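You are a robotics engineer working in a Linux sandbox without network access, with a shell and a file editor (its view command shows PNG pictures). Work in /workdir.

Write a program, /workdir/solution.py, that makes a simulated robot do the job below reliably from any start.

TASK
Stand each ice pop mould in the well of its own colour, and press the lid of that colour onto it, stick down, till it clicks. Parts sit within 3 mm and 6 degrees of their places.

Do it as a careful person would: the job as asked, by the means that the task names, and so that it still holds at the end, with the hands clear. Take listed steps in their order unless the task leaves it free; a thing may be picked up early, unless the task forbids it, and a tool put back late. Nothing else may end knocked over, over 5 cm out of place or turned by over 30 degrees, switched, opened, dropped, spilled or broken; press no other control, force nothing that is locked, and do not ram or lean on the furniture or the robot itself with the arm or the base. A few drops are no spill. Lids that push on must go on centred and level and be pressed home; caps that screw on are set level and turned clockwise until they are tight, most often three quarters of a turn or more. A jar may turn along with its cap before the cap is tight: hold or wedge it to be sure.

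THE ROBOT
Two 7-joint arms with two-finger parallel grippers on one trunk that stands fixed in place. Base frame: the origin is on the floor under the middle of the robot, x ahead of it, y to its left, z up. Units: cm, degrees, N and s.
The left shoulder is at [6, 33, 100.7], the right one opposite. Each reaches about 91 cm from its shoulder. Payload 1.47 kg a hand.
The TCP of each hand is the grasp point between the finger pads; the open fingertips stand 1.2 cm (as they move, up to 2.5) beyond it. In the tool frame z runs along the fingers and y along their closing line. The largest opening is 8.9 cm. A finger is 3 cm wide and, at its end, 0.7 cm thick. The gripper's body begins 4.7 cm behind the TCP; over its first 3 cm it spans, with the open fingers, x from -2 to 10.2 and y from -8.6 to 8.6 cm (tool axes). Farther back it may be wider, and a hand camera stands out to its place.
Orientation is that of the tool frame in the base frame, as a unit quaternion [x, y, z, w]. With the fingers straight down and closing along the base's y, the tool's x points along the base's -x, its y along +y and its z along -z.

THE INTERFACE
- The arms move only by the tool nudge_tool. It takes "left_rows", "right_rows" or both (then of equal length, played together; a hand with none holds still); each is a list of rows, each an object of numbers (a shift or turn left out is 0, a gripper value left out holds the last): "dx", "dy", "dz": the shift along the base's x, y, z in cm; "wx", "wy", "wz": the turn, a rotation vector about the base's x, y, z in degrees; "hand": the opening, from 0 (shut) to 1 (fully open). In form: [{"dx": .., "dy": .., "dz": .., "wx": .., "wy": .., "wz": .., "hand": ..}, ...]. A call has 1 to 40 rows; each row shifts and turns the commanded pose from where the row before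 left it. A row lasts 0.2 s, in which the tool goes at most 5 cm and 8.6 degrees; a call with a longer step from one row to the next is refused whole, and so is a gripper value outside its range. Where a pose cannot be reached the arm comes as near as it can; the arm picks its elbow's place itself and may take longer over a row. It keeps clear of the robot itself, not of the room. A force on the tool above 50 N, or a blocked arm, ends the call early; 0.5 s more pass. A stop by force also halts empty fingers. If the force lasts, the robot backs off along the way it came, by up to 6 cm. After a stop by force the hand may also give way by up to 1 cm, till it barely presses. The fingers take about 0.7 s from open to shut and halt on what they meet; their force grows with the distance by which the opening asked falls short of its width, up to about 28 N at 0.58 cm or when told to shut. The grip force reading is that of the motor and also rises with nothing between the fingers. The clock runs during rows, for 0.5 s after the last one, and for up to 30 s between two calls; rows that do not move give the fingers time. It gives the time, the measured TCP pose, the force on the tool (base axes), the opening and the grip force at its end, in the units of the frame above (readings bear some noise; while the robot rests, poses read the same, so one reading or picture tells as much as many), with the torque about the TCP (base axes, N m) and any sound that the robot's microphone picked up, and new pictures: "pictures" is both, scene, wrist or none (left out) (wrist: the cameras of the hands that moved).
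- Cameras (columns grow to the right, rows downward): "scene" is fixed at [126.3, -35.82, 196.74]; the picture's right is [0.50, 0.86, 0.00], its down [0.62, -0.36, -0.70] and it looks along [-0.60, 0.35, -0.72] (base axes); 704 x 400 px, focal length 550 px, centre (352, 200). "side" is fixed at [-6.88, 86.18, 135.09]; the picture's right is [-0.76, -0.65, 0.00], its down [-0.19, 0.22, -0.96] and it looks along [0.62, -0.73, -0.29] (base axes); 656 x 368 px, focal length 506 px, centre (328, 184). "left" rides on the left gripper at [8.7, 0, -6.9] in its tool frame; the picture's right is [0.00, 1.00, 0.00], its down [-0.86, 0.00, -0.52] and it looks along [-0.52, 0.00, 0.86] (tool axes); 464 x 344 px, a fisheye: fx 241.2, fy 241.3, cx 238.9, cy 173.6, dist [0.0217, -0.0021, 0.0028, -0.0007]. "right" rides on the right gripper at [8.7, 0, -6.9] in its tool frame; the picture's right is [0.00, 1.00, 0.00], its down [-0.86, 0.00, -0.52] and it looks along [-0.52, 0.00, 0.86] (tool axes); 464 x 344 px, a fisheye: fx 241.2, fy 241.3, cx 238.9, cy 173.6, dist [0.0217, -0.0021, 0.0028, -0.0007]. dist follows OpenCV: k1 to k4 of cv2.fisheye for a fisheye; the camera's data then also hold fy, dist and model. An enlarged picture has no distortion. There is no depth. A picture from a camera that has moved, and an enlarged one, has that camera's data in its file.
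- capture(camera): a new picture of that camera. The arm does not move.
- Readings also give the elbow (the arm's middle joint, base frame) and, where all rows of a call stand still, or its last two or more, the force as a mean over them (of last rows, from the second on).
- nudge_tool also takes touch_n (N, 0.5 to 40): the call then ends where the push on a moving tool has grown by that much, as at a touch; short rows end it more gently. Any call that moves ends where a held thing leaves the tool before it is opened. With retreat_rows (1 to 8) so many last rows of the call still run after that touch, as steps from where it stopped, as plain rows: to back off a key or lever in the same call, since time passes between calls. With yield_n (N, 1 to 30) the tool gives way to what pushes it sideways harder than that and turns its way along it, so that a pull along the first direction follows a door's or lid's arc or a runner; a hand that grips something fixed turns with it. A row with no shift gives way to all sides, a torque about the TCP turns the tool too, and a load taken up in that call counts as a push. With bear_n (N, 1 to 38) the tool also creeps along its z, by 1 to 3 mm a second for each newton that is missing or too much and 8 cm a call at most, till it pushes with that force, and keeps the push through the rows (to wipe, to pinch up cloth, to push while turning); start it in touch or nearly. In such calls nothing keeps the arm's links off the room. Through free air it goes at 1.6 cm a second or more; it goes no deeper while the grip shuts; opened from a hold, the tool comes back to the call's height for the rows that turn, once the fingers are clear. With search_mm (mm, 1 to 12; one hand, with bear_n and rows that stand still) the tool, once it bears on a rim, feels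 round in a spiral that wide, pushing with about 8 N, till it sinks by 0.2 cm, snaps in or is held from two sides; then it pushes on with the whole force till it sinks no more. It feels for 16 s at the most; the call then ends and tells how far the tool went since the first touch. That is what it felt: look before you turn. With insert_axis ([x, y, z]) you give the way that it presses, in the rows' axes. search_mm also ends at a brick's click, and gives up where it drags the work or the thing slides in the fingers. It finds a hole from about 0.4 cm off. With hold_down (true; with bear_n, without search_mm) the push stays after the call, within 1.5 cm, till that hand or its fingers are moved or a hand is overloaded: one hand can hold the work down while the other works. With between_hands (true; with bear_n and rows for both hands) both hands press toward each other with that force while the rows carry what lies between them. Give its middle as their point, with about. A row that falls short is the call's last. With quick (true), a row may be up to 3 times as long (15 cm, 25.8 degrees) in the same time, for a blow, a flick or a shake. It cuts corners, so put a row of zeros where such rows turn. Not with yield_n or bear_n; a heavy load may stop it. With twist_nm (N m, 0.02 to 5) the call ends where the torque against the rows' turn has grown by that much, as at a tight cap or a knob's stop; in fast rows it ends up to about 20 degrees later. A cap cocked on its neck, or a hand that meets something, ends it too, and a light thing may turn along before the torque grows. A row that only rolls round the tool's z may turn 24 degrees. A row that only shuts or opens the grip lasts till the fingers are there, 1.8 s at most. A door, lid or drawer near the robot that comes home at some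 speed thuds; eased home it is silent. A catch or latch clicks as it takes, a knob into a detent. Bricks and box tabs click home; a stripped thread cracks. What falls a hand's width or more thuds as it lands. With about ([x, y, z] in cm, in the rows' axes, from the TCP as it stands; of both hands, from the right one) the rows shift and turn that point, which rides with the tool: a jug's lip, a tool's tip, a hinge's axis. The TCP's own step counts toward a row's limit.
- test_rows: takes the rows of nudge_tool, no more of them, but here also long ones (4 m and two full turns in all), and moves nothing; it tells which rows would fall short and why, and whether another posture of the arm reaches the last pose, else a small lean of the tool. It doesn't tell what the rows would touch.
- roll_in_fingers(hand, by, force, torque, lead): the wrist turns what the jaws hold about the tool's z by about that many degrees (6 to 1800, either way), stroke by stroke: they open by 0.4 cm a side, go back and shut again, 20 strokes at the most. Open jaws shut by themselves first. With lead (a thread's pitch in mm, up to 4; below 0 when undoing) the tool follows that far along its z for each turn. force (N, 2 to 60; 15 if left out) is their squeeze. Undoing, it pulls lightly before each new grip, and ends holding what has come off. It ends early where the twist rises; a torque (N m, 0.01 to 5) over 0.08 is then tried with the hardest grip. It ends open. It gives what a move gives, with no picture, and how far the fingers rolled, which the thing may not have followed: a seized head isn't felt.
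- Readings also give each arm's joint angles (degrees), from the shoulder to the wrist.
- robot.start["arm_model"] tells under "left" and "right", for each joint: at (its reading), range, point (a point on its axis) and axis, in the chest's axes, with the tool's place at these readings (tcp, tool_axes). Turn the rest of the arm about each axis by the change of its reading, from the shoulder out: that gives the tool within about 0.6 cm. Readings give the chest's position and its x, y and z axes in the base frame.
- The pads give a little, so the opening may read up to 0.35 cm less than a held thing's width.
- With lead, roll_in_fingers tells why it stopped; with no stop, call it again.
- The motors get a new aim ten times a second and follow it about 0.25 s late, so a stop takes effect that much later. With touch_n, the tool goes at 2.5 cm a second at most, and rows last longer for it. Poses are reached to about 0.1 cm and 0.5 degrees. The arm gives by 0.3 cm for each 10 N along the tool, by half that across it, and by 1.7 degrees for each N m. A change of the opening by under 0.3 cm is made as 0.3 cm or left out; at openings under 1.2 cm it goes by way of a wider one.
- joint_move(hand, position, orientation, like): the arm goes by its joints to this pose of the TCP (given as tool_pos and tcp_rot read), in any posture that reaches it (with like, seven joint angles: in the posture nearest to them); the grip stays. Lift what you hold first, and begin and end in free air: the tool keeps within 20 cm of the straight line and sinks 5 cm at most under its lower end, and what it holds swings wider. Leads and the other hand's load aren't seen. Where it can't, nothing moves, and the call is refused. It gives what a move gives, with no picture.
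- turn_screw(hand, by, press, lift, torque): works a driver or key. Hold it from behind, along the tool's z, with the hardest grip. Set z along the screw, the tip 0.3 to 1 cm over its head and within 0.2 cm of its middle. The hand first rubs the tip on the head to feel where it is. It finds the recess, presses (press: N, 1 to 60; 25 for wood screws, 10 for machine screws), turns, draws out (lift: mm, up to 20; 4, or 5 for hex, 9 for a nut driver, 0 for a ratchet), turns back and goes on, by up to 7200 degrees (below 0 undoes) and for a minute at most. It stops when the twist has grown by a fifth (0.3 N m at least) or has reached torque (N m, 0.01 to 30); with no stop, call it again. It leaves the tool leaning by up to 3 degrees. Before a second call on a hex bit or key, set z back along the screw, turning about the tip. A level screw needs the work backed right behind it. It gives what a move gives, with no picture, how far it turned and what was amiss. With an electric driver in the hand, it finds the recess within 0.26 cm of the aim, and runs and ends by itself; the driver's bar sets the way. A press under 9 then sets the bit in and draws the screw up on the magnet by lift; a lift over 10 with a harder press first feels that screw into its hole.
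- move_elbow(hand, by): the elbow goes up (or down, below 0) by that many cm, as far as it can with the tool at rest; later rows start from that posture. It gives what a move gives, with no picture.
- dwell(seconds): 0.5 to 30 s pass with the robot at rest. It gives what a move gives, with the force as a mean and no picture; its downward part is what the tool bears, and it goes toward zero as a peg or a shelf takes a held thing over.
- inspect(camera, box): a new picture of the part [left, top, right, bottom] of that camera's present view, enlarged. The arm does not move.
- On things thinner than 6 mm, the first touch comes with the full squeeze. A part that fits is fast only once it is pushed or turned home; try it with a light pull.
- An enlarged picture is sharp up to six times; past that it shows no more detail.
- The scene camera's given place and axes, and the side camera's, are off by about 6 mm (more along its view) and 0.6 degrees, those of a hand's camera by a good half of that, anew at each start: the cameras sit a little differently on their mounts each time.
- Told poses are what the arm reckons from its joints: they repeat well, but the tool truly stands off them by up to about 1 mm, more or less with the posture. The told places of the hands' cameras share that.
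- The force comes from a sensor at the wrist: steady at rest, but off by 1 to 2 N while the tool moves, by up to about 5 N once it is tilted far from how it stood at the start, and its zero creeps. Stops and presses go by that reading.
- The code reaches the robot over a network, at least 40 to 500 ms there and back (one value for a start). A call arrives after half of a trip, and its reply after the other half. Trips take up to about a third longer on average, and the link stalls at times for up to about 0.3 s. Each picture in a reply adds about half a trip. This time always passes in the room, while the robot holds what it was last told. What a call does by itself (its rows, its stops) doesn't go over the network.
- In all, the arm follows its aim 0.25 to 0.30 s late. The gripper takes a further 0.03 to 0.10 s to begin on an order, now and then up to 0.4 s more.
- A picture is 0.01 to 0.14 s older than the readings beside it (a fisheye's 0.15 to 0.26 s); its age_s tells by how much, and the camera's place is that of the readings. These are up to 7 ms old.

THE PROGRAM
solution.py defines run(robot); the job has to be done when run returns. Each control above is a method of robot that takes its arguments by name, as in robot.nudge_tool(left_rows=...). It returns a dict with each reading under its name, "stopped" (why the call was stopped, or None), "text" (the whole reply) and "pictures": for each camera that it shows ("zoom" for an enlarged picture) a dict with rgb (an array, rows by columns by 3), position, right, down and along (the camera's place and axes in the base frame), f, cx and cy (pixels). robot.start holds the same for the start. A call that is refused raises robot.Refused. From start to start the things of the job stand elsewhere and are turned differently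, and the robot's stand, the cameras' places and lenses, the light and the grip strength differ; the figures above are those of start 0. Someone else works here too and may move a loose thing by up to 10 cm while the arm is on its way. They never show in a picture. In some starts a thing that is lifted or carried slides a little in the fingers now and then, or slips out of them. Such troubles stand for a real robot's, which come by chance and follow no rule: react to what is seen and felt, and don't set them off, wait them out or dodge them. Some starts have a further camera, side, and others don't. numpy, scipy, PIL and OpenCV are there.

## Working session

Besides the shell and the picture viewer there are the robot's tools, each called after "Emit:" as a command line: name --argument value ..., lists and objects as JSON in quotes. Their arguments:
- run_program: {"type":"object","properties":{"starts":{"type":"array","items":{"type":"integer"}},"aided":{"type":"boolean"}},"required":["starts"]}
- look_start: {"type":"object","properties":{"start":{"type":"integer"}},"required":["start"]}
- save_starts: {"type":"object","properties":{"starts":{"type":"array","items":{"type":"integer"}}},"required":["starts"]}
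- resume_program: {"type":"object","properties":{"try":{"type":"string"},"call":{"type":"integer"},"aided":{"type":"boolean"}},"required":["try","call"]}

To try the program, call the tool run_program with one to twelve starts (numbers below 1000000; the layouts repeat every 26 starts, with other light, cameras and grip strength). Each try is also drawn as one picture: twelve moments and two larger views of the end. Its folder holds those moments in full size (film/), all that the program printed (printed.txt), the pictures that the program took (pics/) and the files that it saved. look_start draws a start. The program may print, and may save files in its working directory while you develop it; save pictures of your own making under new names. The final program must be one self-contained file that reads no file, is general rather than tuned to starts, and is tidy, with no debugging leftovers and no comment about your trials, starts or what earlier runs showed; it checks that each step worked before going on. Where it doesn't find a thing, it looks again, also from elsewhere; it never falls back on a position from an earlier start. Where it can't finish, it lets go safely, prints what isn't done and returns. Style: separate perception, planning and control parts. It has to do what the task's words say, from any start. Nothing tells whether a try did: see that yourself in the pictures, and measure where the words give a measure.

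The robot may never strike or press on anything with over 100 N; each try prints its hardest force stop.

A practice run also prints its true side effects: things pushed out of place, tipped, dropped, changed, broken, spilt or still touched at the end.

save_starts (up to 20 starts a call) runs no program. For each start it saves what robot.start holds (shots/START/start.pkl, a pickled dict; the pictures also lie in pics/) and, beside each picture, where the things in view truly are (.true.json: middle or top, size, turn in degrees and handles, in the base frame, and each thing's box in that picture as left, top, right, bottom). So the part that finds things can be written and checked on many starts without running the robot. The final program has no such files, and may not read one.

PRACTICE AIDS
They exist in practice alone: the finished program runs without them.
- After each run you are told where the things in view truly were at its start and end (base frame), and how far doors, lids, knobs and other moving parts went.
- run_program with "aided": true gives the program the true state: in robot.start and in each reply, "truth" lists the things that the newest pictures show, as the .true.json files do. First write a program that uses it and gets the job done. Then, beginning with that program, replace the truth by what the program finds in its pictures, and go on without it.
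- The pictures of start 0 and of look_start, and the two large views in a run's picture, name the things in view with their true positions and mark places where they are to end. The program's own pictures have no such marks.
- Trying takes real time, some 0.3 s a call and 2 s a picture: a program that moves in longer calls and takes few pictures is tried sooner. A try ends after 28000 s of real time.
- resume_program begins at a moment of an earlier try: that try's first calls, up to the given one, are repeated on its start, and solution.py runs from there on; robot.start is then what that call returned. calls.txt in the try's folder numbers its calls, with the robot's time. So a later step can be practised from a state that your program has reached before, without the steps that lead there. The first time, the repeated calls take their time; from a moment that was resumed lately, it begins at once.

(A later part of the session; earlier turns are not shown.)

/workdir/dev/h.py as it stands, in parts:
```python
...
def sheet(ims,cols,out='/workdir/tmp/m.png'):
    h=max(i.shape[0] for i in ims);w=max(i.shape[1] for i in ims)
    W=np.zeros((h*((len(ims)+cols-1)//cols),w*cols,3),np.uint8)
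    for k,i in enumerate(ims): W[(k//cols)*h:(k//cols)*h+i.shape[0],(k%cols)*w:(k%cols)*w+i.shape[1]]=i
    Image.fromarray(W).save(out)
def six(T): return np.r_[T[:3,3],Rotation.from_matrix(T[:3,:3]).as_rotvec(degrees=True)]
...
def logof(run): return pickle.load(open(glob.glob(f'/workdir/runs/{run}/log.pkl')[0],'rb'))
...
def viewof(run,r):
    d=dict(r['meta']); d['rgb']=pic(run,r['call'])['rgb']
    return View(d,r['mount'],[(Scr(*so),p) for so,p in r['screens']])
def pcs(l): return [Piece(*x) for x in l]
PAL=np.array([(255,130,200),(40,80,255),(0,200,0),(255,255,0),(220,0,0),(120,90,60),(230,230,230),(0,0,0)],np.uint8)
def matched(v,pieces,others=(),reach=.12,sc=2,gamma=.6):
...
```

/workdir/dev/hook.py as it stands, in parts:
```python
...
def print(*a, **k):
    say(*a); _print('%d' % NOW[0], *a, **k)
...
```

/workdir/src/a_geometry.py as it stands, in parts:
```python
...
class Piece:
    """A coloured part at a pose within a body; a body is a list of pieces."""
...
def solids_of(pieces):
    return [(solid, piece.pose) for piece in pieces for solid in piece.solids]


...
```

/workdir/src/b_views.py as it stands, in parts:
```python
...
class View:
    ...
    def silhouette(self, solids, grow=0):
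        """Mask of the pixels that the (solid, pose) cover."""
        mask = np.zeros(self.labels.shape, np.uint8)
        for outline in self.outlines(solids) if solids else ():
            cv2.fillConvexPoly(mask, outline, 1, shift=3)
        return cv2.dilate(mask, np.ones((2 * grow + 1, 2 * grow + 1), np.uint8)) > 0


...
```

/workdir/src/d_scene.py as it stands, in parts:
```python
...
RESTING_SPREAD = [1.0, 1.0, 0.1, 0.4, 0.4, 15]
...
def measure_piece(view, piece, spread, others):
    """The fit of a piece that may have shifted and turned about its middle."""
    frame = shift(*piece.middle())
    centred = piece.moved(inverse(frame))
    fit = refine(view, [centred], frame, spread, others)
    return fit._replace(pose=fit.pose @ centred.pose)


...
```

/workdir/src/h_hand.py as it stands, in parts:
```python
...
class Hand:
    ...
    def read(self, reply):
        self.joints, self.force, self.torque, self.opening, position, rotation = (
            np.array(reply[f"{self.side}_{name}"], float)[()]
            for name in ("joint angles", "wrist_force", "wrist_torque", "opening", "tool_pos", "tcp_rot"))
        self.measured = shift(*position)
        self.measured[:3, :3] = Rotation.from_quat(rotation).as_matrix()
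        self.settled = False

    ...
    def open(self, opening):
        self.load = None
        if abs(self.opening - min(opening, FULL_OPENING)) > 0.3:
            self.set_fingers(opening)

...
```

Emit:
run_program --starts '[82,84,86,88,90,92,94,95,96,97,105,106]'

```text
start 82: the program ran to its end; ended at 711 s after 289 calls; force stops 0; side effects: none; picture: runs/023_start82/film.png
truly, at the start (base frame, cm): 
truly, at the end (base frame, cm): 
192 Setback: the red mould slipped out of the left hand.
711 Not done: red mould, red lid

start 84: the program ran to its end; ended at 643 s after 329 calls; force stops 0; side effects: none; picture: runs/023_start84/film.png
truly, at the start (base frame, cm): 
truly, at the end (base frame, cm): ice pop stand middle [52.8, 3.5, 92.1], turned 117.0 degrees; ice pop mould middle [56.7, -4.4, 95.2], turned 116.0 degrees; ice pop mould middle [54.8, -0.5, 95.2], turned -64.0 degrees; ice pop mould middle [52.8, 3.6, 95.2], turned -64.0 degrees; ice pop mould middle [50.8, 7.4, 95.2], turned 116.0 degrees; ice pop mould middle [48.8, 11.4, 95.2], turned -64.0 degrees; ice pop lid middle [56.7, -4.4, 98.1], turned 115.0 degrees; ice pop lid middle [54.8, -0.5, 98.1], turned 115.0 degrees; ice pop lid middle [52.8, 3.6, 98.1], turned -65.0 degrees; ice pop lid middle [50.8, 7.4, 98.1], turned 115.0 degrees; ice pop lid middle [48.8, 11.4, 98.1], turned 116.0 degrees
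482 Setback: the blue lid slipped out of the right hand.
643 All done.

start 86: the program ran to its end; ended at 556 s after 291 calls; force stops 0; side effects: none; picture: runs/023_start86/film.png
truly, at the start (base frame, cm): 
truly, at the end (base frame, cm): ice pop stand middle [62.6, -1.7, 92.1], turned 51.0 degrees; ice pop mould middle [57.1, -8.6, 95.2], turned 52.0 degrees; ice pop mould middle [59.8, -5.2, 95.2], turned -128.0 degrees; ice pop mould middle [62.6, -1.7, 95.2], turned -128.0 degrees; ice pop mould middle [65.3, 1.8, 95.2], turned -128.0 degrees; ice pop mould middle [68.0, 5.2, 95.2], turned -129.0 degrees; ice pop lid middle [57.1, -8.6, 98.1], turned 53.0 degrees; ice pop lid middle [59.8, -5.2, 98.1], turned 52.0 degrees; ice pop lid middle [62.6, -1.7, 98.1], turned 52.0 degrees; ice pop lid middle [65.3, 1.8, 98.1], turned 53.0 degrees; ice pop lid middle [68.0, 5.2, 98.1], turned 52.0 degrees
556 All done.

start 88: the program ran to its end; ended at 627 s after 318 calls; force stops 0; side effects: none; picture: runs/023_start88/film.png
truly, at the start (base frame, cm): 
truly, at the end (base frame, cm): ice pop stand middle [57.6, -1.8, 92.1], turned 29.0 degrees; ice pop mould middle [49.9, -6.2, 95.2], turned 30.0 degrees; ice pop mould middle [53.7, -3.9, 95.2], turned 30.0 degrees; ice pop mould middle [57.6, -1.8, 95.2], turned 30.0 degrees; ice pop mould middle [61.4, 0.4, 95.2], turned 29.0 degrees; ice pop mould middle [65.2, 2.6, 95.2], turned 29.0 degrees; ice pop lid middle [49.9, -6.2, 98.1], turned 29.0 degrees; ice pop lid middle [53.7, -3.9, 98.1], turned 30.0 degrees; ice pop lid middle [57.6, -1.8, 98.1], turned 30.0 degrees; ice pop lid middle [61.4, 0.4, 98.1], turned 30.0 degrees;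 ice pop lid middle [65.2, 2.6, 98.1], turned -150.0 degrees
522 Setback: the pink lid slipped out of the right hand.
627 All done.

start 90: the program ran to its end; ended at 639 s after 323 calls; force stops 0; side effects: none; picture: runs/023_start90/film.png
truly, at the start (base frame, cm): 
truly, at the end (base frame, cm): ice pop stand middle [62.4, -9.1, 92.1], turned -178.0 degrees; ice pop mould middle [71.2, -8.9, 95.2], turned 2.0 degrees; ice pop mould middle [66.8, -9.0, 95.2], turned 2.0 degrees; ice pop mould middle [62.4, -9.2, 95.2], turned 3.0 degrees; ice pop mould middle [58.0, -9.4, 95.2], turned 2.0 degrees; ice pop mould middle [53.6, -9.4, 95.2], turned -178.0 degrees; ice pop lid middle [71.2, -8.9, 98.1], turned 1.0 degrees; ice pop lid middle [66.8, -9.0, 98.1], turned 1.0 degrees; ice pop lid middle [62.4, -9.2, 98.1], turned -176.0 degrees; ice pop lid middle [58.0, -9.4, 98.1], turned 2.0 degrees; ice pop lid middle [53.6, -9.4, 98.1], turned 1.0 degrees
547 Setback: the pink lid slipped out of the right hand.
639 All done.

start 92: the program ran to its end; ended at 1085 s after 432 calls; force stops 0; side effects: none; picture: runs/023_start92/film.png
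truly, at the start (base frame, cm): 
truly, at the end (base frame, cm): ice pop stand middle [47.9, -12.2, 92.1], turned -98.0 degrees; ice pop mould middle [49.1, -3.5, 95.2], turned 82.0 degrees; ice pop mould middle [48.4, -7.9, 95.2], turned -98.0 degrees; ice pop mould middle [47.8, -12.2, 95.2], turned -98.0 degrees; ice pop mould middle [47.3, -16.6, 95.2], turned -98.0 degrees; ice pop mould middle [46.7, -20.9, 95.2], turned 82.0 degrees; ice pop lid middle [49.1, -3.5, 98.1], turned -98.0 degrees; ice pop lid middle [48.4, -7.9, 98.1], turned -99.0 degrees; ice pop lid middle [47.8, -12.2, 98.1], turned -99.0 degrees; ice pop lid middle [47.3, -16.6, 98.1], turned -98.0 degrees; ice pop lid middle [46.7, -20.9, 98.1], turned -98.0 degrees; walnut middle [70.1, -36.4, 91.2], turned 116.0 degrees; walnut middle [70.0, -32.5, 91.4], turned 125.0 degrees
695 Setback: the pink lid isn't seen where it was.
737 Setback: the pink lid isn't seen where it was.
790 Setback: the pink lid isn't seen where it was.
863 Setback: the pink lid isn't seen where it was.
938 Setback: the pink lid isn't seen where it was.
1085 All done.

start 94: the program ran to its end; ended at 648 s after 298 calls; force stops 0; side effects: none; picture: runs/023_start94/film.png
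truly, at the start (base frame, cm): 
truly, at the end (base frame, cm): ice pop stand middle [48.2, -12.6, 92.1], turned -83.0 degrees; ice pop mould middle [47.1, -3.9, 95.2], turned -83.0 degrees; ice pop mould middle [47.7, -8.2, 95.2], turned -83.0 degrees; ice pop mould middle [48.1, -12.6, 95.2], turned 97.0 degrees; ice pop mould middle [48.6, -17.0, 95.2], turned 97.0 degrees; ice pop mould middle [49.3, -21.3, 95.2], turned -83.0 degrees; ice pop lid middle [47.1, -3.9, 98.1], turned -82.0 degrees; ice pop lid middle [47.7, -8.3, 98.1], turned -83.0 degrees; ice pop lid middle [48.1, -12.6, 98.1], turned -83.0 degrees; ice pop lid middle [48.6, -17.0, 98.1], turned -83.0 degrees; ice pop lid middle [49.3, -21.3, 98.1], turned -83.0 degrees; walnut middle [70.1, -36.4, 91.2], turned 116.0 degrees; walnut middle [70.0, -32.5, 91.4], turned 125.0 degrees
648 All done.

start 95: the program ran to its end; ended at 700 s after 317 calls; force stops 0; side effects: none; picture: runs/023_start95/film.png
truly, at the start (base frame, cm): 
truly, at the end (base frame, cm): ice pop stand middle [56.9, -8.8, 92.1], turned 92.0 degrees; ice pop mould middle [57.1, -17.5, 95.2], turned 92.0 degrees; ice pop mould middle [57.1, -13.2, 95.2], turned 91.0 degrees; ice pop mould middle [56.9, -8.7, 95.2], turned -89.0 degrees; ice pop mould middle [56.8, -4.4, 95.2], turned 92.0 degrees; ice pop mould middle [56.7, 0.0, 95.2], turned -89.0 degrees; ice pop lid middle [57.1, -17.5, 98.1], turned -88.0 degrees; ice pop lid middle [57.1, -13.2, 98.1], turned 90.0 degrees; ice pop lid middle [56.9, -8.7, 98.1], turned -89.0 degrees; ice pop lid middle [56.8, -4.4, 98.1], turned -89.0 degrees; ice pop lid middle [56.7, 0.0, 98.1], turned -90.0 degrees
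700 All done.

start 96: the program ran to its end; ended at 733 s after 335 calls; force stops 0; side effects: none; picture: runs/023_start96/film.png
truly, at the start (base frame, cm): 
truly, at the end (base frame, cm): ice pop stand middle [54.5, 3.8, 92.1], turned -85.0 degrees; ice pop mould middle [53.6, 12.6, 95.2], turned 95.0 degrees; ice pop mould middle [54.1, 8.2, 95.2], turned -85.0 degrees; ice pop mould middle [54.4, 3.8, 95.2], turned -85.0 degrees; ice pop mould middle [54.9, -0.6, 95.2], turned 97.0 degrees; ice pop mould middle [55.3, -4.9, 95.2], turned 96.0 degrees; ice pop lid middle [53.6, 12.6, 98.1], turned 95.0 degrees; ice pop lid middle [54.1, 8.2, 98.1], turned 94.0 degrees; ice pop lid middle [54.4, 3.8, 98.1], turned -84.0 degrees; ice pop lid middle [54.9, -0.6, 98.1], turned -84.0 degrees; ice pop lid middle [55.3, -4.9, 98.1], turned 96.0 degrees
223 Setback: the green mould slipped out of the left hand.
732 All done.

start 97: the program ran to its end; ended at 775 s after 323 calls; force stops 0; side effects: none; picture: runs/023_start97/film.png
truly, at the start (base frame, cm): 
truly, at the end (base frame, cm): ice pop stand middle [67.5, -8.3, 92.1], turned -9.0 degrees; ice pop mould middle [58.9, -6.8, 95.2], turned 171.0 degrees; ice pop mould middle [63.2, -7.6, 95.2], turned 170.0 degrees; ice pop mould middle [67.5, -8.3, 95.2], turned 171.0 degrees; ice pop mould middle [71.8, -9.0, 95.2], turned 170.0 degrees; ice pop mould middle [76.2, -9.7, 95.2], turned -9.0 degrees; ice pop lid middle [58.9, -6.8, 98.1], turned -9.0 degrees; ice pop lid middle [63.2, -7.6, 98.1], turned -9.0 degrees; ice pop lid middle [67.5, -8.3, 98.1], turned -10.0 degrees; ice pop lid middle [71.8, -9.0, 98.1], turned -10.0 degrees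; ice pop lid middle [76.2, -9.7, 98.1], turned -9.0 degrees
775 All done.

start 105: the program ran to its end; ended at 588 s after 294 calls; force stops 0; side effects: none; picture: runs/023_start105/film.png
truly, at the start (base frame, cm): 
truly, at the end (base frame, cm): ice pop stand middle [46.4, -11.7, 92.1], turned 111.0 degrees; ice pop mould middle [49.4, -19.9, 95.2], turned 111.0 degrees; ice pop mould middle [47.9, -15.7, 95.2], turned -70.0 degrees; ice pop mould middle [46.3, -11.6, 95.2], turned 111.0 degrees; ice pop mould middle [44.8, -7.5, 95.2], turned 111.0 degrees; ice pop mould middle [43.2, -3.4, 95.2], turned -69.0 degrees; ice pop lid middle [49.4, -19.9, 98.1], turned -70.0 degrees; ice pop lid middle [47.9, -15.7, 98.1], turned -70.0 degrees; ice pop lid middle [46.3, -11.6, 98.1], turned -70.0 degrees; ice pop lid middle [44.8, -7.5, 98.1], turned -70.0 degrees; ice pop lid middle [43.3, -3.4, 98.1], turned -69.0 degrees; walnut middle [70.1, -36.4, 91.2], turned 116.0 degrees; walnut middle [70.0, -32.5, 91.4], turned 125.0 degrees
588 All done.

start 106: the program ran to its end; ended at 650 s after 300 calls; force stops 0; side effects: none; picture: runs/023_start106/film.png
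truly, at the start (base frame, cm): 
truly, at the end (base frame, cm): ice pop stand middle [63.8, 4.2, 92.1], turned 31.0 degrees; ice pop mould middle [56.3, -0.3, 95.2], turned 31.0 degrees; ice pop mould middle [60.0, 1.9, 95.2], turned -148.0 degrees; ice pop mould middle [63.8, 4.2, 95.2], turned 31.0 degrees; ice pop mould middle [67.5, 6.5, 95.2], turned -149.0 degrees; ice pop mould middle [71.3, 8.7, 95.2], turned -150.0 degrees; ice pop lid middle [56.3, -0.3, 98.1], turned -148.0 degrees; ice pop lid middle [60.0, 1.9, 98.1], turned -148.0 degrees; ice pop lid middle [63.8, 4.2, 98.1], turned 31.0 degrees; ice pop lid middle [67.5, 6.5, 98.1], turned 31.0 degrees; ice pop lid middle [71.3, 8.7, 98.1], turned 31.0 degrees
650 All done.
```

```bash
cd /workdir && cat dev/lg.sh && dev/lg.sh runs/023_start82 150 330 220 2>/dev/null | head -70
```

```text
#!/bin/bash
# lg.sh run from to : log between sim times, without the lines of standing parts
awk -v a=${2:-0} -v b=${3:-99999} '$1>=a && $1<=b' /workdir/runs/$1/log.txt | grep -v "axis \[ *-\?0\. *-\?0\. *1\. *\]" | sed 's/  */ /g; s/\[ /[/g' | cut -c1-${4:-190}
```

View /workdir/runs/023_start82/film.png

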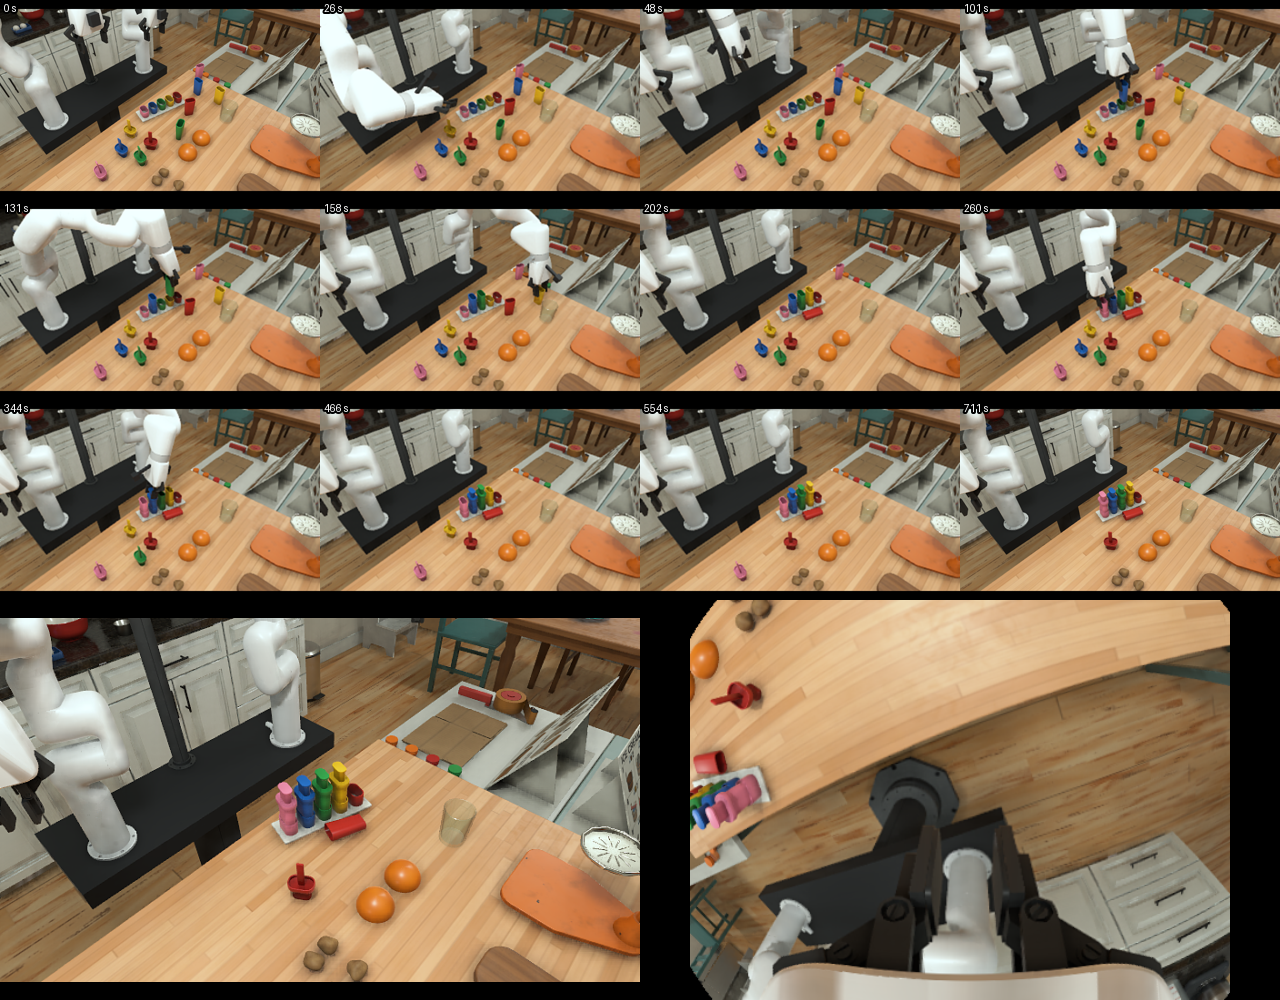

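```bash
cd /workdir && dev/lg.sh 023_start82 170 240 220 | head -40; echo ...; dev/lg.sh 023_start82 560 800 220 | head -60; grep -n "red" runs/023_start82/log.txt | grep PLAN | cut -c1-200
```

```text
 171.6 c85 feel left 0.56 off [0.01 -0. 0.56 -0.15 0.16 0.1 ]
 174.6 c88 measure_seated ('mould', 'yellow') p35 [-0.12 -0.02 0.04 0.05 -0.13 -0.05] 0.96 n1 cpu 0.1
 174.6 c88 PLAN ('mould', 'red') Fetch 0.90 left 4.56 [63.85 6.74 98.27] [0.84 -0.48 0.26] [0.22 -0.13 -0.97] [63.85 6.74 110.26] [24. 21. 0. 73. 2. 72. -6.] cpu 4.7
 182.8 c92 loose ('mould', 'red') p37 (array([63.8 , 6.73, 94.3 ]), 'moved', array([-0.05, -0.01, 0.04]), 'turned 2', 'axis', array([0., -0., 1.])) 0.80/0.91 cpu 0.1
 188.4 c94 feel left 0.00 off [0.02 0.01 -0.01 -0.25 -0.18 -0.18]
 191.0 c95 grip 4.53 of 4.56 [0.3 -0.3 1.6]
 192.8 c96 ! nudge_tool [] stopped in row 5 (left hand): the held thing left the tool; the commanded pose is now the measured one
 192.8 c96 Setback: the red mould slipped out of the left hand.
 207.9 c107 parts: missing [] seated [('mould', 'blue'), ('mould', 'green'), ('mould', 'yellow')] cpu 15.1
 207.9 c107 ('mould', 'red') [60.72 5.2 91.13] axis [-0.4 -0.92 0.03] yaw -23
 207.9 c107 PLAN ('mould', 'pink') Fetch 1.52 left 2.76 [51.81 31.38 98.27] [0.27 0.93 0.26] [0.07 0.25 -0.97] [57.22 23.69 110.26] [17. 8. 0. 86. -15. 86. 92.] cpu 3.2
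 237.0 c112 loose ('mould', 'pink') p44 (array([51.76, 31.33, 94.31]), 'moved', array([-0.05, -0.05, 0.05]), 'turned 0', 'axis', array([-0., -0., 1.])) 0.84/0.92 cpu 0.1
...
 562.8 c232 feel left 0.00 off [0.04 -0. 0.03 -0.01 -0.04 0.07]
 563.8 c233 grip 0.45 of 0.44 [-0.1 -0.2 -0.4]
 566.2 c234 PLAN ('lid', 'pink') Handover 2.88 2.18 [-0.26 0. 0.97] [57.22 -8.63 112.03] [0. 1. 0.] [-0. 13. 0. 109. 90. 90. 102.] cpu 2.7
 566.2 c234 via 1
 575.2 c238 measure_load ('lid', 'pink') p76 [-0.17 0.04 -0.12 -0.05 2.48 0.15] 0.80 n1 cpu 0.1
 575.2 c238 load [-0.17 0.04 -0.12 -0.05 2.48 0.15]
 579.7 c240 feel left 0.00 off [0.03 -0.08 0.1 -0.24 0.03 0.29]
 580.7 c241 grip 2.00 of 2.18 [1.3 -0.9 0.1]
 586.8 c244 PLAN ('lid', 'pink') Visit 2.18 [49.65 -7.4 102.79] [-0.93 0.27 -0.26] [0.25 -0.07 -0.97] [49.65 -7.4 114.49] [46. 15. 0. 73. -7. 79. -150.] cpu 2.7
 586.8 c244 via 1
 593.6 c248 measure_load ('lid', 'pink') p78 [-0.05 0. -0.05 -0.05 -0.14 -1.74] 0.70 n1 cpu 0.2
 593.6 c248 load [-0.07 -0.02 -0.05 0.09 -0.03 -0.52]
 593.6 c249 measure_seated ('mould', 'pink') p79 [-0.06 -0.09 0.03 -0.12 0.19 -0.15] 0.94 n1 cpu 0.1
 596.4 c251 has_slid ('lid', 'pink') p80 [0.01 0.01 -0.02 0.17 0.1 0.2 ] 0.71 n1 cpu 0.1
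 600.5 c252 feel left 0.00 off [0.06 0.11 -0.17 0.17 0.03 -0.12]
 602.1 c253 probe left [-0.05 -0.02 0.44] c [-1.06 1.13] F [-0.7 1.2 9.8] open 2.15
 605.0 c255 probe left [-0.11 0.04 0.32] c [-1.6 -1.72] F [1.2 -1. 7.9] open 2.15
 607.8 c257 ! nudge_tool ['heard: snap'] None
 607.8 c257 probe left [-0.18 0.02 -0.24] c [-1.46 -0.25] F [0.2 0.4 3.5] open 2.15
 608.8 c258 press [49.72 -7.43 102.68 24.36 163.69 -3.17] F [-0.1 0.1 12.8] open 2.15
 609.9 c259 press [49.72 -7.44 102.71 24.36 163.69 -3.17] F [-0.4 -0.3 1.5] open 2.15
 612.7 c262 measure_seated ('lid', 'pink') p81 [-0.08 -0.1 0.01 -0.1 -0.05 -0.65] 0.72 n1 cpu 0.1
 612.7 c262 PLAN [('mould', 'red')] NoneType None cpu 37.3
 612.7 c262 PLAN ('mould', 'red') Drag None cpu 12.6
 677.8 c287 parts: missing [] seated [('lid', 'blue'), ('lid', 'green'), ('lid', 'pink'), ('lid', 'yellow'), ('mould', 'blue'), ('mould', 'green'), ('mould', 'pink'), ('mould', 'yellow')] cpu 10.8
 677.8 c287 ('mould', 'red') [60.72 5.2 91.13] axis [-0.4 -0.92 0.03] yaw -23
 677.8 c287 PLAN [('mould', 'red')] NoneType None cpu 37.9
 677.8 c287 PLAN ('mould', 'red') Drag None cpu 12.7
 711.2 c288 Not done: red mould, red lid
 711.2 c288 cpu 359.099555874
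48: 174.6 c88 PLAN ('mould', 'red') Fetch  0.90 left 4.56 [63.85  6.74 98.27] [ 0.84 -0.48  0.26] [ 0.22 -0.13 -0.97] [ 63.85   6.74 110.26] [24. 21.  0. 73.  2. 72. -6.] cpu 4.7
73: 263.2 c126 PLAN [('mould', 'red')] NoneType  None cpu 20.7
98: 346.8 c159 PLAN [('mould', 'red')] NoneType  None cpu 25.2
122: 432.3 c192 PLAN [('mould', 'red')] NoneType  None cpu 28.8
147: 521.4 c226 PLAN [('mould', 'red')] NoneType  None cpu 36.9
172: 612.7 c262 PLAN [('mould', 'red')] NoneType  None cpu 37.3
173: 612.7 c262 PLAN ('mould', 'red') Drag None cpu 12.6
177: 677.8 c287 PLAN [('mould', 'red')] NoneType  None cpu 37.9
178: 677.8 c287 PLAN ('mould', 'red') Drag None cpu 12.7
```

```bash
cd /workdir && dev/lg.sh 023_start92 560 1100 200 | grep -v "probe\|press\|check_load\|load \[" | head -120; cat dev/h.py
```

```text
 572.0 c231 measure_load ('lid', 'blue') p80 [-0.07 -0.03 -0.02 0. -0.96 -0.11] 0.72 n1 cpu 0.2
 572.0 c232 measure_seated ('mould', 'blue') p81 [0.07 0.03 0.03 -0.02 0.18 0.2 ] 0.94 n1 cpu 0.1
 576.5 c234 has_slid ('lid', 'blue') p82 [-0.01 -0.01 0.02 0. 0.4 0.13] 0.74 n1 cpu 0.2
 581.3 c235 feel left 0.00 off [-0.09 -0.1 -0.02 0.17 0.14 -0. ]
 590.9 c241 ! nudge_tool ['heard: snap'] None
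 596.0 c245 measure_seated ('lid', 'blue') p83 [0.1 0.06 -0.01 -0. -0.13 -0.48] 0.77 n1 cpu 0.1
 596.0 c245 PLAN ('lid', 'yellow') Fetch 1.18 right 0.44 [47.53 -30.62 98.72] [1. -0.09 -0. ] [-0. 0. -1.] [52.58 -30.62 113.69] [3. -1. 0. 90. 0. 91. 8.] cpu 6.3
 609.4 c249 loose ('lid', 'yellow') p85 (array([47.61, -30.88, 94.85]), 'moved', array([0.08, -0.26, -0.08]), 'turned 1', 'axis', array([0., 0., 1.])) 0.66/0.93 0.66/0.93 cpu 1.8
 619.0 c251 feel left 0.00 off [-0. -0.01 -0.02 -0.02 -0.15 0.21]
 620.6 c252 grip 0.43 of 0.44 [-0.7 0.7 0.3]
 623.1 c253 PLAN ('lid', 'yellow') Handover 1.17 2.18 [0.26 -0. 0.97] [52.58 -8.63 112.09] [-0. 1. 0.] [-1. 5. 0. 120. 90. 90. 10.] cpu 3.7
 623.1 c253 via 1
 633.8 c257 measure_load ('lid', 'yellow') p86 [-0.05 -0.19 -0.11 -0.61 0.47 -0.19] 0.67 n7 cpu 0.9
 639.9 c259 feel left 0.00 off [0.04 -0.02 -0.01 0.14 -0.38 0.15]
 641.5 c260 grip 2.05 of 2.18 [0.6 1.8 2.1]
 647.0 c263 PLAN ('lid', 'yellow') Visit 0.69 [48.54 -7.96 102.87] [-0.96 0.14 -0.26] [0.26 -0.03 -0.97] [52.59 -7.96 114.58] [45. 23. 0. 62. -9. 84. -143.] cpu 3.1
 647.0 c263 via 1
 653.1 c264 REFUSED joint_move it found no way there; nothing moved
 662.0 c267 measure_load ('lid', 'yellow') p88 [-0.14 -0.04 0.05 0.33 -0.27 -0.34] 0.68 n7 cpu 0.8
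 662.0 c268 measure_seated ('mould', 'yellow') p89 [-0.06 0.03 0.01 0. 0.21 -0.05] 0.80 n1 cpu 0.1
 667.1 c270 has_slid ('lid', 'yellow') p90 [0.05 0. 0.02 0.21 -1.57 0.41] 0.70 n8 cpu 0.9
 672.7 c271 feel left 0.00 off [0.04 0.02 -0.09 0.1 0.2 0.33]
 677.2 c274 ! nudge_tool ['heard: snap'] None
 682.6 c278 measure_seated ('lid', 'yellow') p91 [-0.13 0.05 -0.01 -0.08 -0.04 -0.97] 0.73 n1 cpu 0.2
 682.6 c278 PLAN ('lid', 'pink') Fetch 3.48 right 0.44 [45.65 -47.37 98.72] [0.8 0.54 -0.26] [-0.21 -0.15 -0.97] [52.58 -39.69 110.72] [-3. 10. 0. 81. -9. 101. -38.] cpu 5.7
 695.5 c282 loose ('lid', 'pink') p93 None 0.52/0.56 0.52/0.56 0.45/0.58 0.16/0.40 cpu 4.8
 695.5 c282 Setback: the pink lid isn't seen where it was.
 722.0 c294 parts: missing [] seated [('lid', 'blue'), ('lid', 'green'), ('lid', 'red'), ('lid', 'yellow'), ('mould', 'blue'), ('mould', 'green'), ('mould', 'pink'), ('mould', 'red'), ('mould', 'yello
 722.0 c294 ('lid', 'pink') [46.17 -50.17 92.86] axis [-0.45 0.86 -0.26] yaw -152
 722.0 c294 PLAN ('lid', 'pink') Fetch 5.03 right 3.79 [46.07 -49.99 92.81] [-0.23 0.44 0.87] [-0.4 0.77 -0.5 ] [46.07 -49.99 104.81] [-38. 37. 0. 63. 29. 134. -146.] cpu 5.6
 737.4 c298 loose ('lid', 'pink') p100 None 0.10/0.24 0.00/0.07 0.00/0.19 0.00/0.12 0.00/0.21 0.00/0.08 0.08/0.25 0.00/0.18 0.11/0.56 0.42/0.89 0.53/0.86 cpu 14.5
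 737.4 c298 Setback: the pink lid isn't seen where it was.
 775.0 c310 parts: missing [] seated [('lid', 'blue'), ('lid', 'green'), ('lid', 'red'), ('lid', 'yellow'), ('mould', 'blue'), ('mould', 'green'), ('mould', 'pink'), ('mould', 'red'), ('mould', 'yello
 775.0 c310 PLAN ('lid', 'pink') Fetch 4.01 right 0.44 [45.6 -47.43 98.72] [-0.74 -0.62 0.26] [-0.2 -0.17 -0.97] [52.58 -39.69 110.72] [-3. 9. 0. 82. -10. 100. 136.] cpu 5.4
 790.5 c313 loose ('lid', 'pink') p107 None 0.48/0.87 0.48/0.87 0.49/0.88 0.46/0.88 cpu 4.4
 790.5 c313 Setback: the pink lid isn't seen where it was.
 847.8 c339 parts: missing [] seated [('lid', 'blue'), ('lid', 'green'), ('lid', 'red'), ('lid', 'yellow'), ('mould', 'blue'), ('mould', 'green'), ('mould', 'pink'), ('mould', 'red'), ('mould', 'yello
 847.8 c339 ('lid', 'pink') [47.11 -46.39 91.96] axis [-0.74 -0.63 0.22] yaw 41
 847.8 c339 PLAN ('lid', 'pink') Fetch 4.67 right 0.44 [41.37 -51.31 95.15] [0.64 0.55 -0.54] [-0.41 -0.35 -0.84] [50.1 -41.9 107.15] [1. 14. 0. 83. -22. 108. -42.] cpu 5.2
 863.2 c342 loose ('lid', 'pink') p120 None 0.28/0.39 0.21/0.28 0.14/0.13 0.13/0.25 0.10/-0.02 0.25/0.39 0.15/0.40 0.12/0.37 0.11/0.20 0.43/0.47 0.24/0.58 cpu 11.4
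 863.2 c342 Setback: the pink lid isn't seen where it was.
 919.9 c368 parts: missing [] seated [('lid', 'blue'), ('lid', 'green'), ('lid', 'red'), ('lid', 'yellow'), ('mould', 'blue'), ('mould', 'green'), ('mould', 'pink'), ('mould', 'red'), ('mould', 'yello
 919.9 c368 ('lid', 'pink') [47.25 -45.85 94.05] axis [-0.65 -0.68 -0.34] yaw -134
 919.9 c368 PLAN ('lid', 'pink') Fetch 2.88 right 2.18 [47.11 -46. 93.98] [-0.4 -0.41 0.82] [-0.57 -0.59 -0.57] [55.22 -36.92 105.98] [12. 43. 0. 50. -37. 130. 133.] cpu 5.4
 938.1 c371 loose ('lid', 'pink') p133 None 0.22/0.37 0.21/0.12 0.12/0.23 0.14/0.19 0.09/0.24 0.23/0.47 0.10/0.44 0.22/0.37 0.00/0.44 0.29/0.50 0.37/0.81 cpu 12.6
 938.1 c371 Setback: the pink lid isn't seen where it was.
 999.6 c397 parts: missing [] seated [('lid', 'blue'), ('lid', 'green'), ('lid', 'red'), ('lid', 'yellow'), ('mould', 'blue'), ('mould', 'green'), ('mould', 'pink'), ('mould', 'red'), ('mould', 'yello
 999.6 c397 PLAN ('lid', 'pink') Fetch 4.54 right 0.44 [45.51 -47.49 98.72] [-0.79 -0.4 0.47] [-0.42 -0.21 -0.88] [52.58 -39.69 110.72] [-1. 23. 0. 63. -14. 118. 148.] cpu 5.5
1018.3 c400 loose ('lid', 'pink') p146 (array([45.73, -47.63, 94.82]), 'moved', array([0.22, -0.13, -0.11]), 'turned 1', 'axis', array([-0., 0., 1.])) 0.66/0.89 0.66/0.89 cpu 1.5
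1027.1 c402 feel left 0.00 off [0.08 -0.03 -0.05 0.21 0.06 -0.11]
1028.6 c403 grip 0.43 of 0.44 [-0.5 0.4 1. ]
1031.5 c404 PLAN ('lid', 'pink') Handover 3.18 2.18 [-0.47 0. 0.88] [55.89 -7.09 108.45] [-0.42 0.91 -0.05] [1. 33. 0. 85. 76. 110. 59.] cpu 2.8
1031.5 c404 via 1
1041.5 c408 measure_load ('lid', 'pink') p147 [-0.16 -0.05 -0.16 0.22 0.11 -0.19] 0.87 n1 cpu 0.1
1046.9 c410 feel left 0.00 off [-0.06 -0.09 0.03 -0.26 -0.33 -0.26]
1049.0 c411 grip 2.05 of 2.18 [-0.8 1.8 1.3]
1054.6 c414 PLAN ('lid', 'pink') Visit 2.19 [46.65 -21.03 102.94] [-0.87 0.13 -0.47] [0.46 -0.06 -0.88] [46.65 -21.03 114.67] [60. 31. 0. 54. -22. 79. -127.] cpu 2.6
1054.6 c414 via 1
1061.5 c418 measure_load ('lid', 'pink') p149 [-0.09 -0.03 0.01 -0.26 -0.73 -0.31] 0.78 n1 cpu 0.1
1061.5 c419 measure_seated ('mould', 'pink') p150 [0.1 0.06 0.05 -0.07 0.03 0.5 ] 0.95 n1 cpu 0.1
1065.6 c421 has_slid ('lid', 'pink') p151 [0.01 -0. -0.01 0.04 0.17 0.05] 0.77 n1 cpu 0.1
1070.4 c422 feel left 0.00 off [0.03 0.06 -0.06 0.1 0.14 0.28]
1075.2 c425 ! nudge_tool ['heard: snap'] None
1080.3 c429 measure_seated ('lid', 'pink') p152 [0.13 0.09 0.01 -0.01 -0.16 -0.1 ] 0.76 n1 cpu 0.1
1085.0 c430 All done.
1085.0 c430 cpu 308.30949696
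import glob,pickle,time,sys
exec(''.join(open(f).read() for f in sorted(glob.glob('/workdir/src/[a-z]_*.py'))))
from PIL import Image
np.set_printoptions(suppress=True,precision=2,linewidth=170)
def overlay(v,pieces,others=(),sc=1.5,reach=.1):
    im=cv2.resize(v.rgb,None,fx=sc,fy=sc,interpolation=cv2.INTER_CUBIC)
    for p in pieces:
        P,k,n=edge_points(v,p,list(pieces)+list(others))
        for q,kk in zip(v.project(P),k): cv2.circle(im,tuple(np.round((q+.5)*sc-.5).astype(int)),1,[(0,255,255),(255,255,255),(255,255,255),(0,255,0)][kk],-1)
    return im
def sheet(ims,cols,out='/workdir/tmp/m.png'):
    h=max(i.shape[0] for i in ims);w=max(i.shape[1] for i in ims)
    W=np.zeros((h*((len(ims)+cols-1)//cols),w*cols,3),np.uint8)
    for k,i in enumerate(ims): W[(k//cols)*h:(k//cols)*h+i.shape[0],(k%cols)*w:(k%cols)*w+i.shape[1]]=i
    Image.fromarray(W).save(out)
def six(T): return np.r_[T[:3,3],Rotation.from_matrix(T[:3,:3]).as_rotvec(degrees=True)]
import json,os
def pic(run,call):
    f=sorted((f for f in glob.glob(f'/workdir/runs/{run}/pics/*.png') if not os.path.basename(f).startswith('000_')),key=lambda f:int(os.path.basename(f).split('_')[0]))[call]
    d=json.load(open(f[:-3]+'json')); d['rgb']=np.array(Image.open(f).convert('RGB')); return d
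def logof(run): return pickle.load(open(glob.glob(f'/workdir/runs/{run}/log.pkl')[0],'rb'))
class Scr(Solid):
    def __init__(s,lo,up):
        Solid.__init__(s,(lo[:,0].max(),lo[:,1].max(),.05,lo[0,2]),(up[:,0].max(),up[:,1].max(),.05,up[0,2]))
def viewof(run,r):
    d=dict(r['meta']); d['rgb']=pic(run,r['call'])['rgb']
    return View(d,r['mount'],[(Scr(*so),p) for so,p in r['screens']])
def pcs(l): return [Piece(*x) for x in l]
PAL=np.array([(255,130,200),(40,80,255),(0,200,0),(255,255,0),(220,0,0),(120,90,60),(230,230,230),(0,0,0)],np.uint8)
def matched(v,pieces,others=(),reach=.12,sc=2,gamma=.6):
    im=cv2.resize((255*(v.rgb/255)**gamma).astype(np.uint8),None,fx=sc,fy=sc,interpolation=cv2.INTER_CUBIC)
    px=lambda q: tuple(np.round((q+.5)*sc-.5).astype(int))
    for p in pieces:
        P,k,n=edge_points(v,p,list(pieces)+list(others))
        for q in v.project(P): cv2.circle(im,px(q),2,(255,0,0),-1)
        P,n,t,_=match_edges(v,p,list(pieces)+list(others),reach)
        for q,tt in zip(v.project(P),t): cv2.circle(im,px(q),2,(0,255,0),-1); cv2.line(im,px(q),px(tt),(255,255,0),1)
    return im
```

```bash
cd /workdir && cat tmp/v.py; OMP_NUM_THREADS=1 python tmp/v.py 4 023_start92:92,93,100,106,107,120,133,146
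```

```text
exec(open('/workdir/dev/h.py').read())
ims=[]
for a in sys.argv[2:]:
    r,ks=a.split(':')
    fs=sorted((f for f in glob.glob(f'/workdir/runs/{r}/pics/*.png') if not os.path.basename(f).startswith('000_')),key=lambda f:int(os.path.basename(f).split('_')[0]))
    for k in ks.split(','):
        im=np.array(Image.open(fs[int(k)]).convert('RGB')); s=460/max(im.shape[:2]); im=cv2.resize(im,None,fx=s,fy=s,interpolation=cv2.INTER_AREA)
        cv2.putText(im,r[-2:]+':'+k,(4,16),0,.55,(255,255,255),2); ims.append(im)
sheet(ims,int(sys.argv[1]))
```

View /workdir/tmp/m.png

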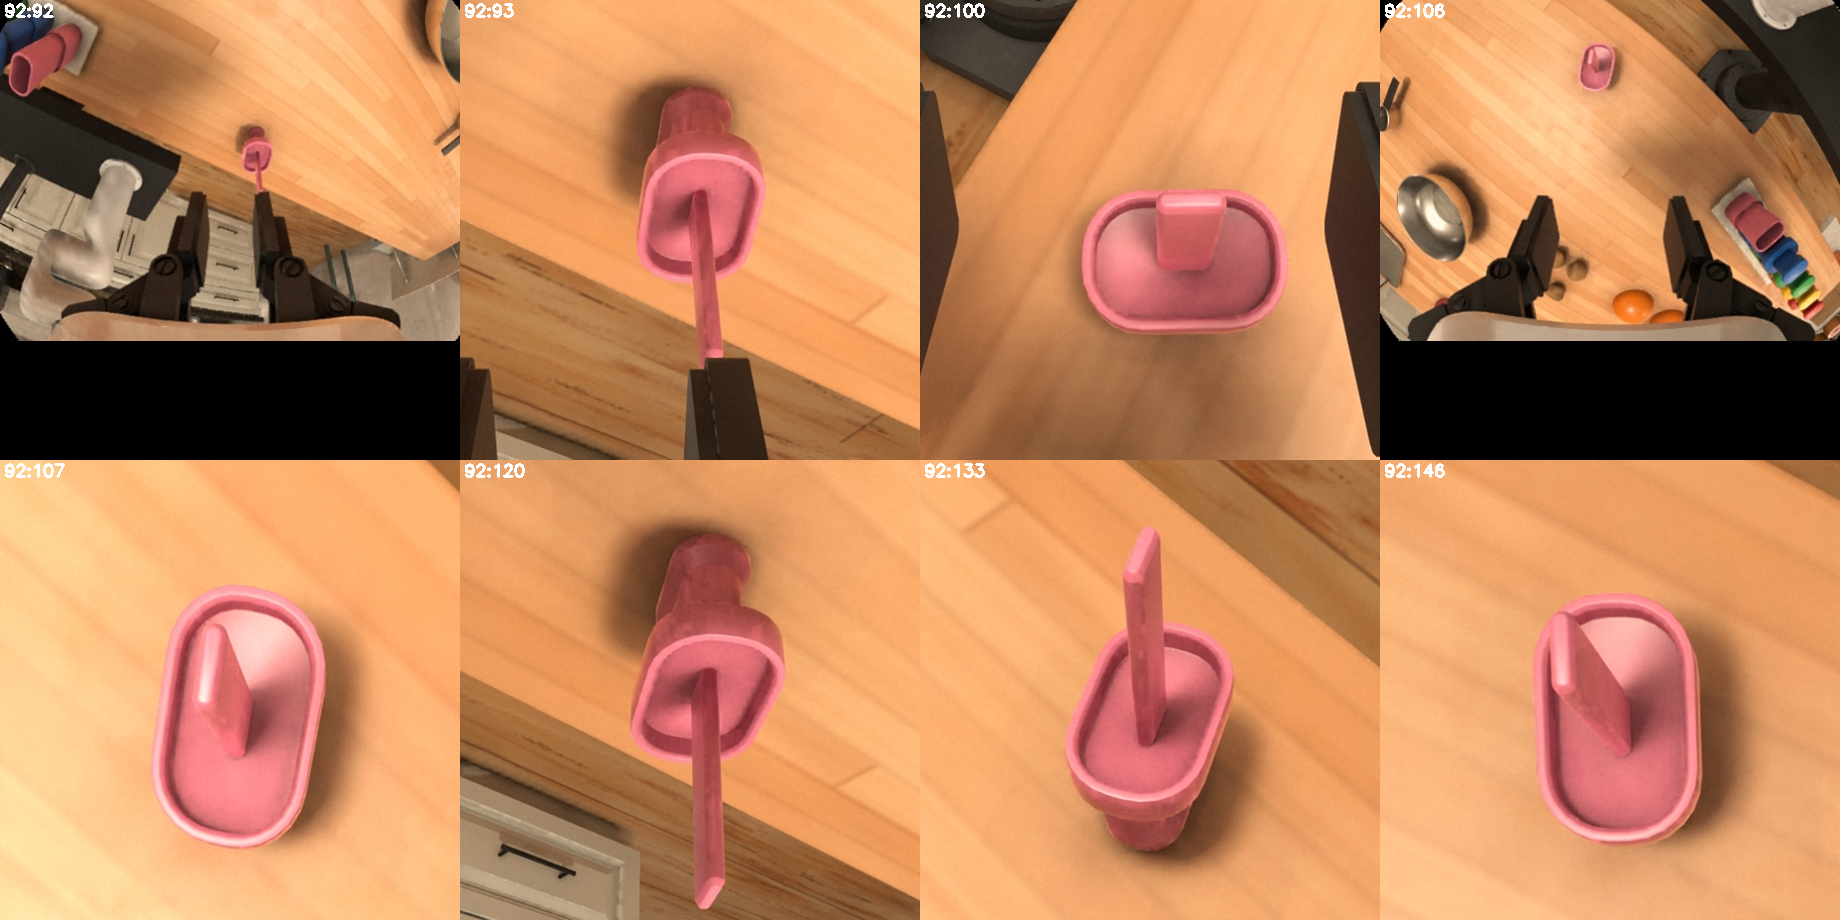

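```bash
cd /workdir && cat > tmp/q1.py <<'E'
exec(open('/workdir/dev/h.py').read())
run='023_start92'
L=[r for r in logof(run) if r['what']=='loose' and r['old'][0][:2]==('lid','pink')]
ims=[]
good=pcs(L[-1]['new'])[0]
for r in [L[0],L[2],L[4],L[5]]:
    v=viewof(run,r['views'][0]); o=pcs(r['others'])
    f=measure_piece(v,good,RESTING_SPREAD,o); print(r['views'][0]['call'],f.share,f.cover,six(f.pose))
    ims.append(cv2.resize(matched(v,[Piece('lid','pink',f.pose)],o,gamma=1),(460,460)))
    ims.append(cv2.resize(PAL[v.labels],(460,460)))
    m=v.silhouette(solids_of([Piece('lid','pink',f.pose)]))
    h,s,val=cv2.split(cv2.cvtColor(v.rgb.astype(np.float32)/255,cv2.COLOR_RGB2HSV)); h=np.where(h>290,h-360,h)
    print(np.bincount(v.labels[m],minlength=8)/m.sum(), 'hue',np.percentile(h[m],[5,25,50,75,95]),'sat',np.percentile(s[m],[5,25,50,75,95]))
sheet(ims,4)
E
OMP_NUM_THREADS=1 python tmp/q1.py
```

```text
93 0.5358146000900227 0.5686249470198752 [ 45.79 -47.75  89.97  -0.28   0.08  28.46]
[0.63 0.   0.   0.   0.32 0.03 0.   0.01] hue [-4.96 -4.03 -2.54  2.88 13.55] sat [0.43 0.51 0.54 0.58 0.63]
107 0.48234499326925895 0.8753915894912094 [ 45.69 -47.58  89.92  -0.04   0.04  28.63]
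[0.89 0.   0.   0.   0.04 0.03 0.03 0.  ] hue [-4.39 -3.   -1.67  1.38  9.41] sat [0.22 0.38 0.46 0.5  0.58]
133 0.6940621578750011 0.664984484479735 [ 45.76 -47.7   89.93  -0.47  -0.    28.51]
[0.72 0.   0.   0.   0.26 0.02 0.   0.  ] hue [-5.   -4.03 -2.75  0.7   8.89] sat [0.42 0.5  0.52 0.56 0.61]
146 0.6615190226437146 0.8995320801631328 [ 45.72 -47.66  89.94  -0.28   0.08  28.22]
[0.91 0.   0.   0.   0.07 0.02 0.   0.  ] hue [-4.38 -3.21 -2.07  0.81  6.9 ] sat [0.33 0.44 0.49 0.53 0.59]
```

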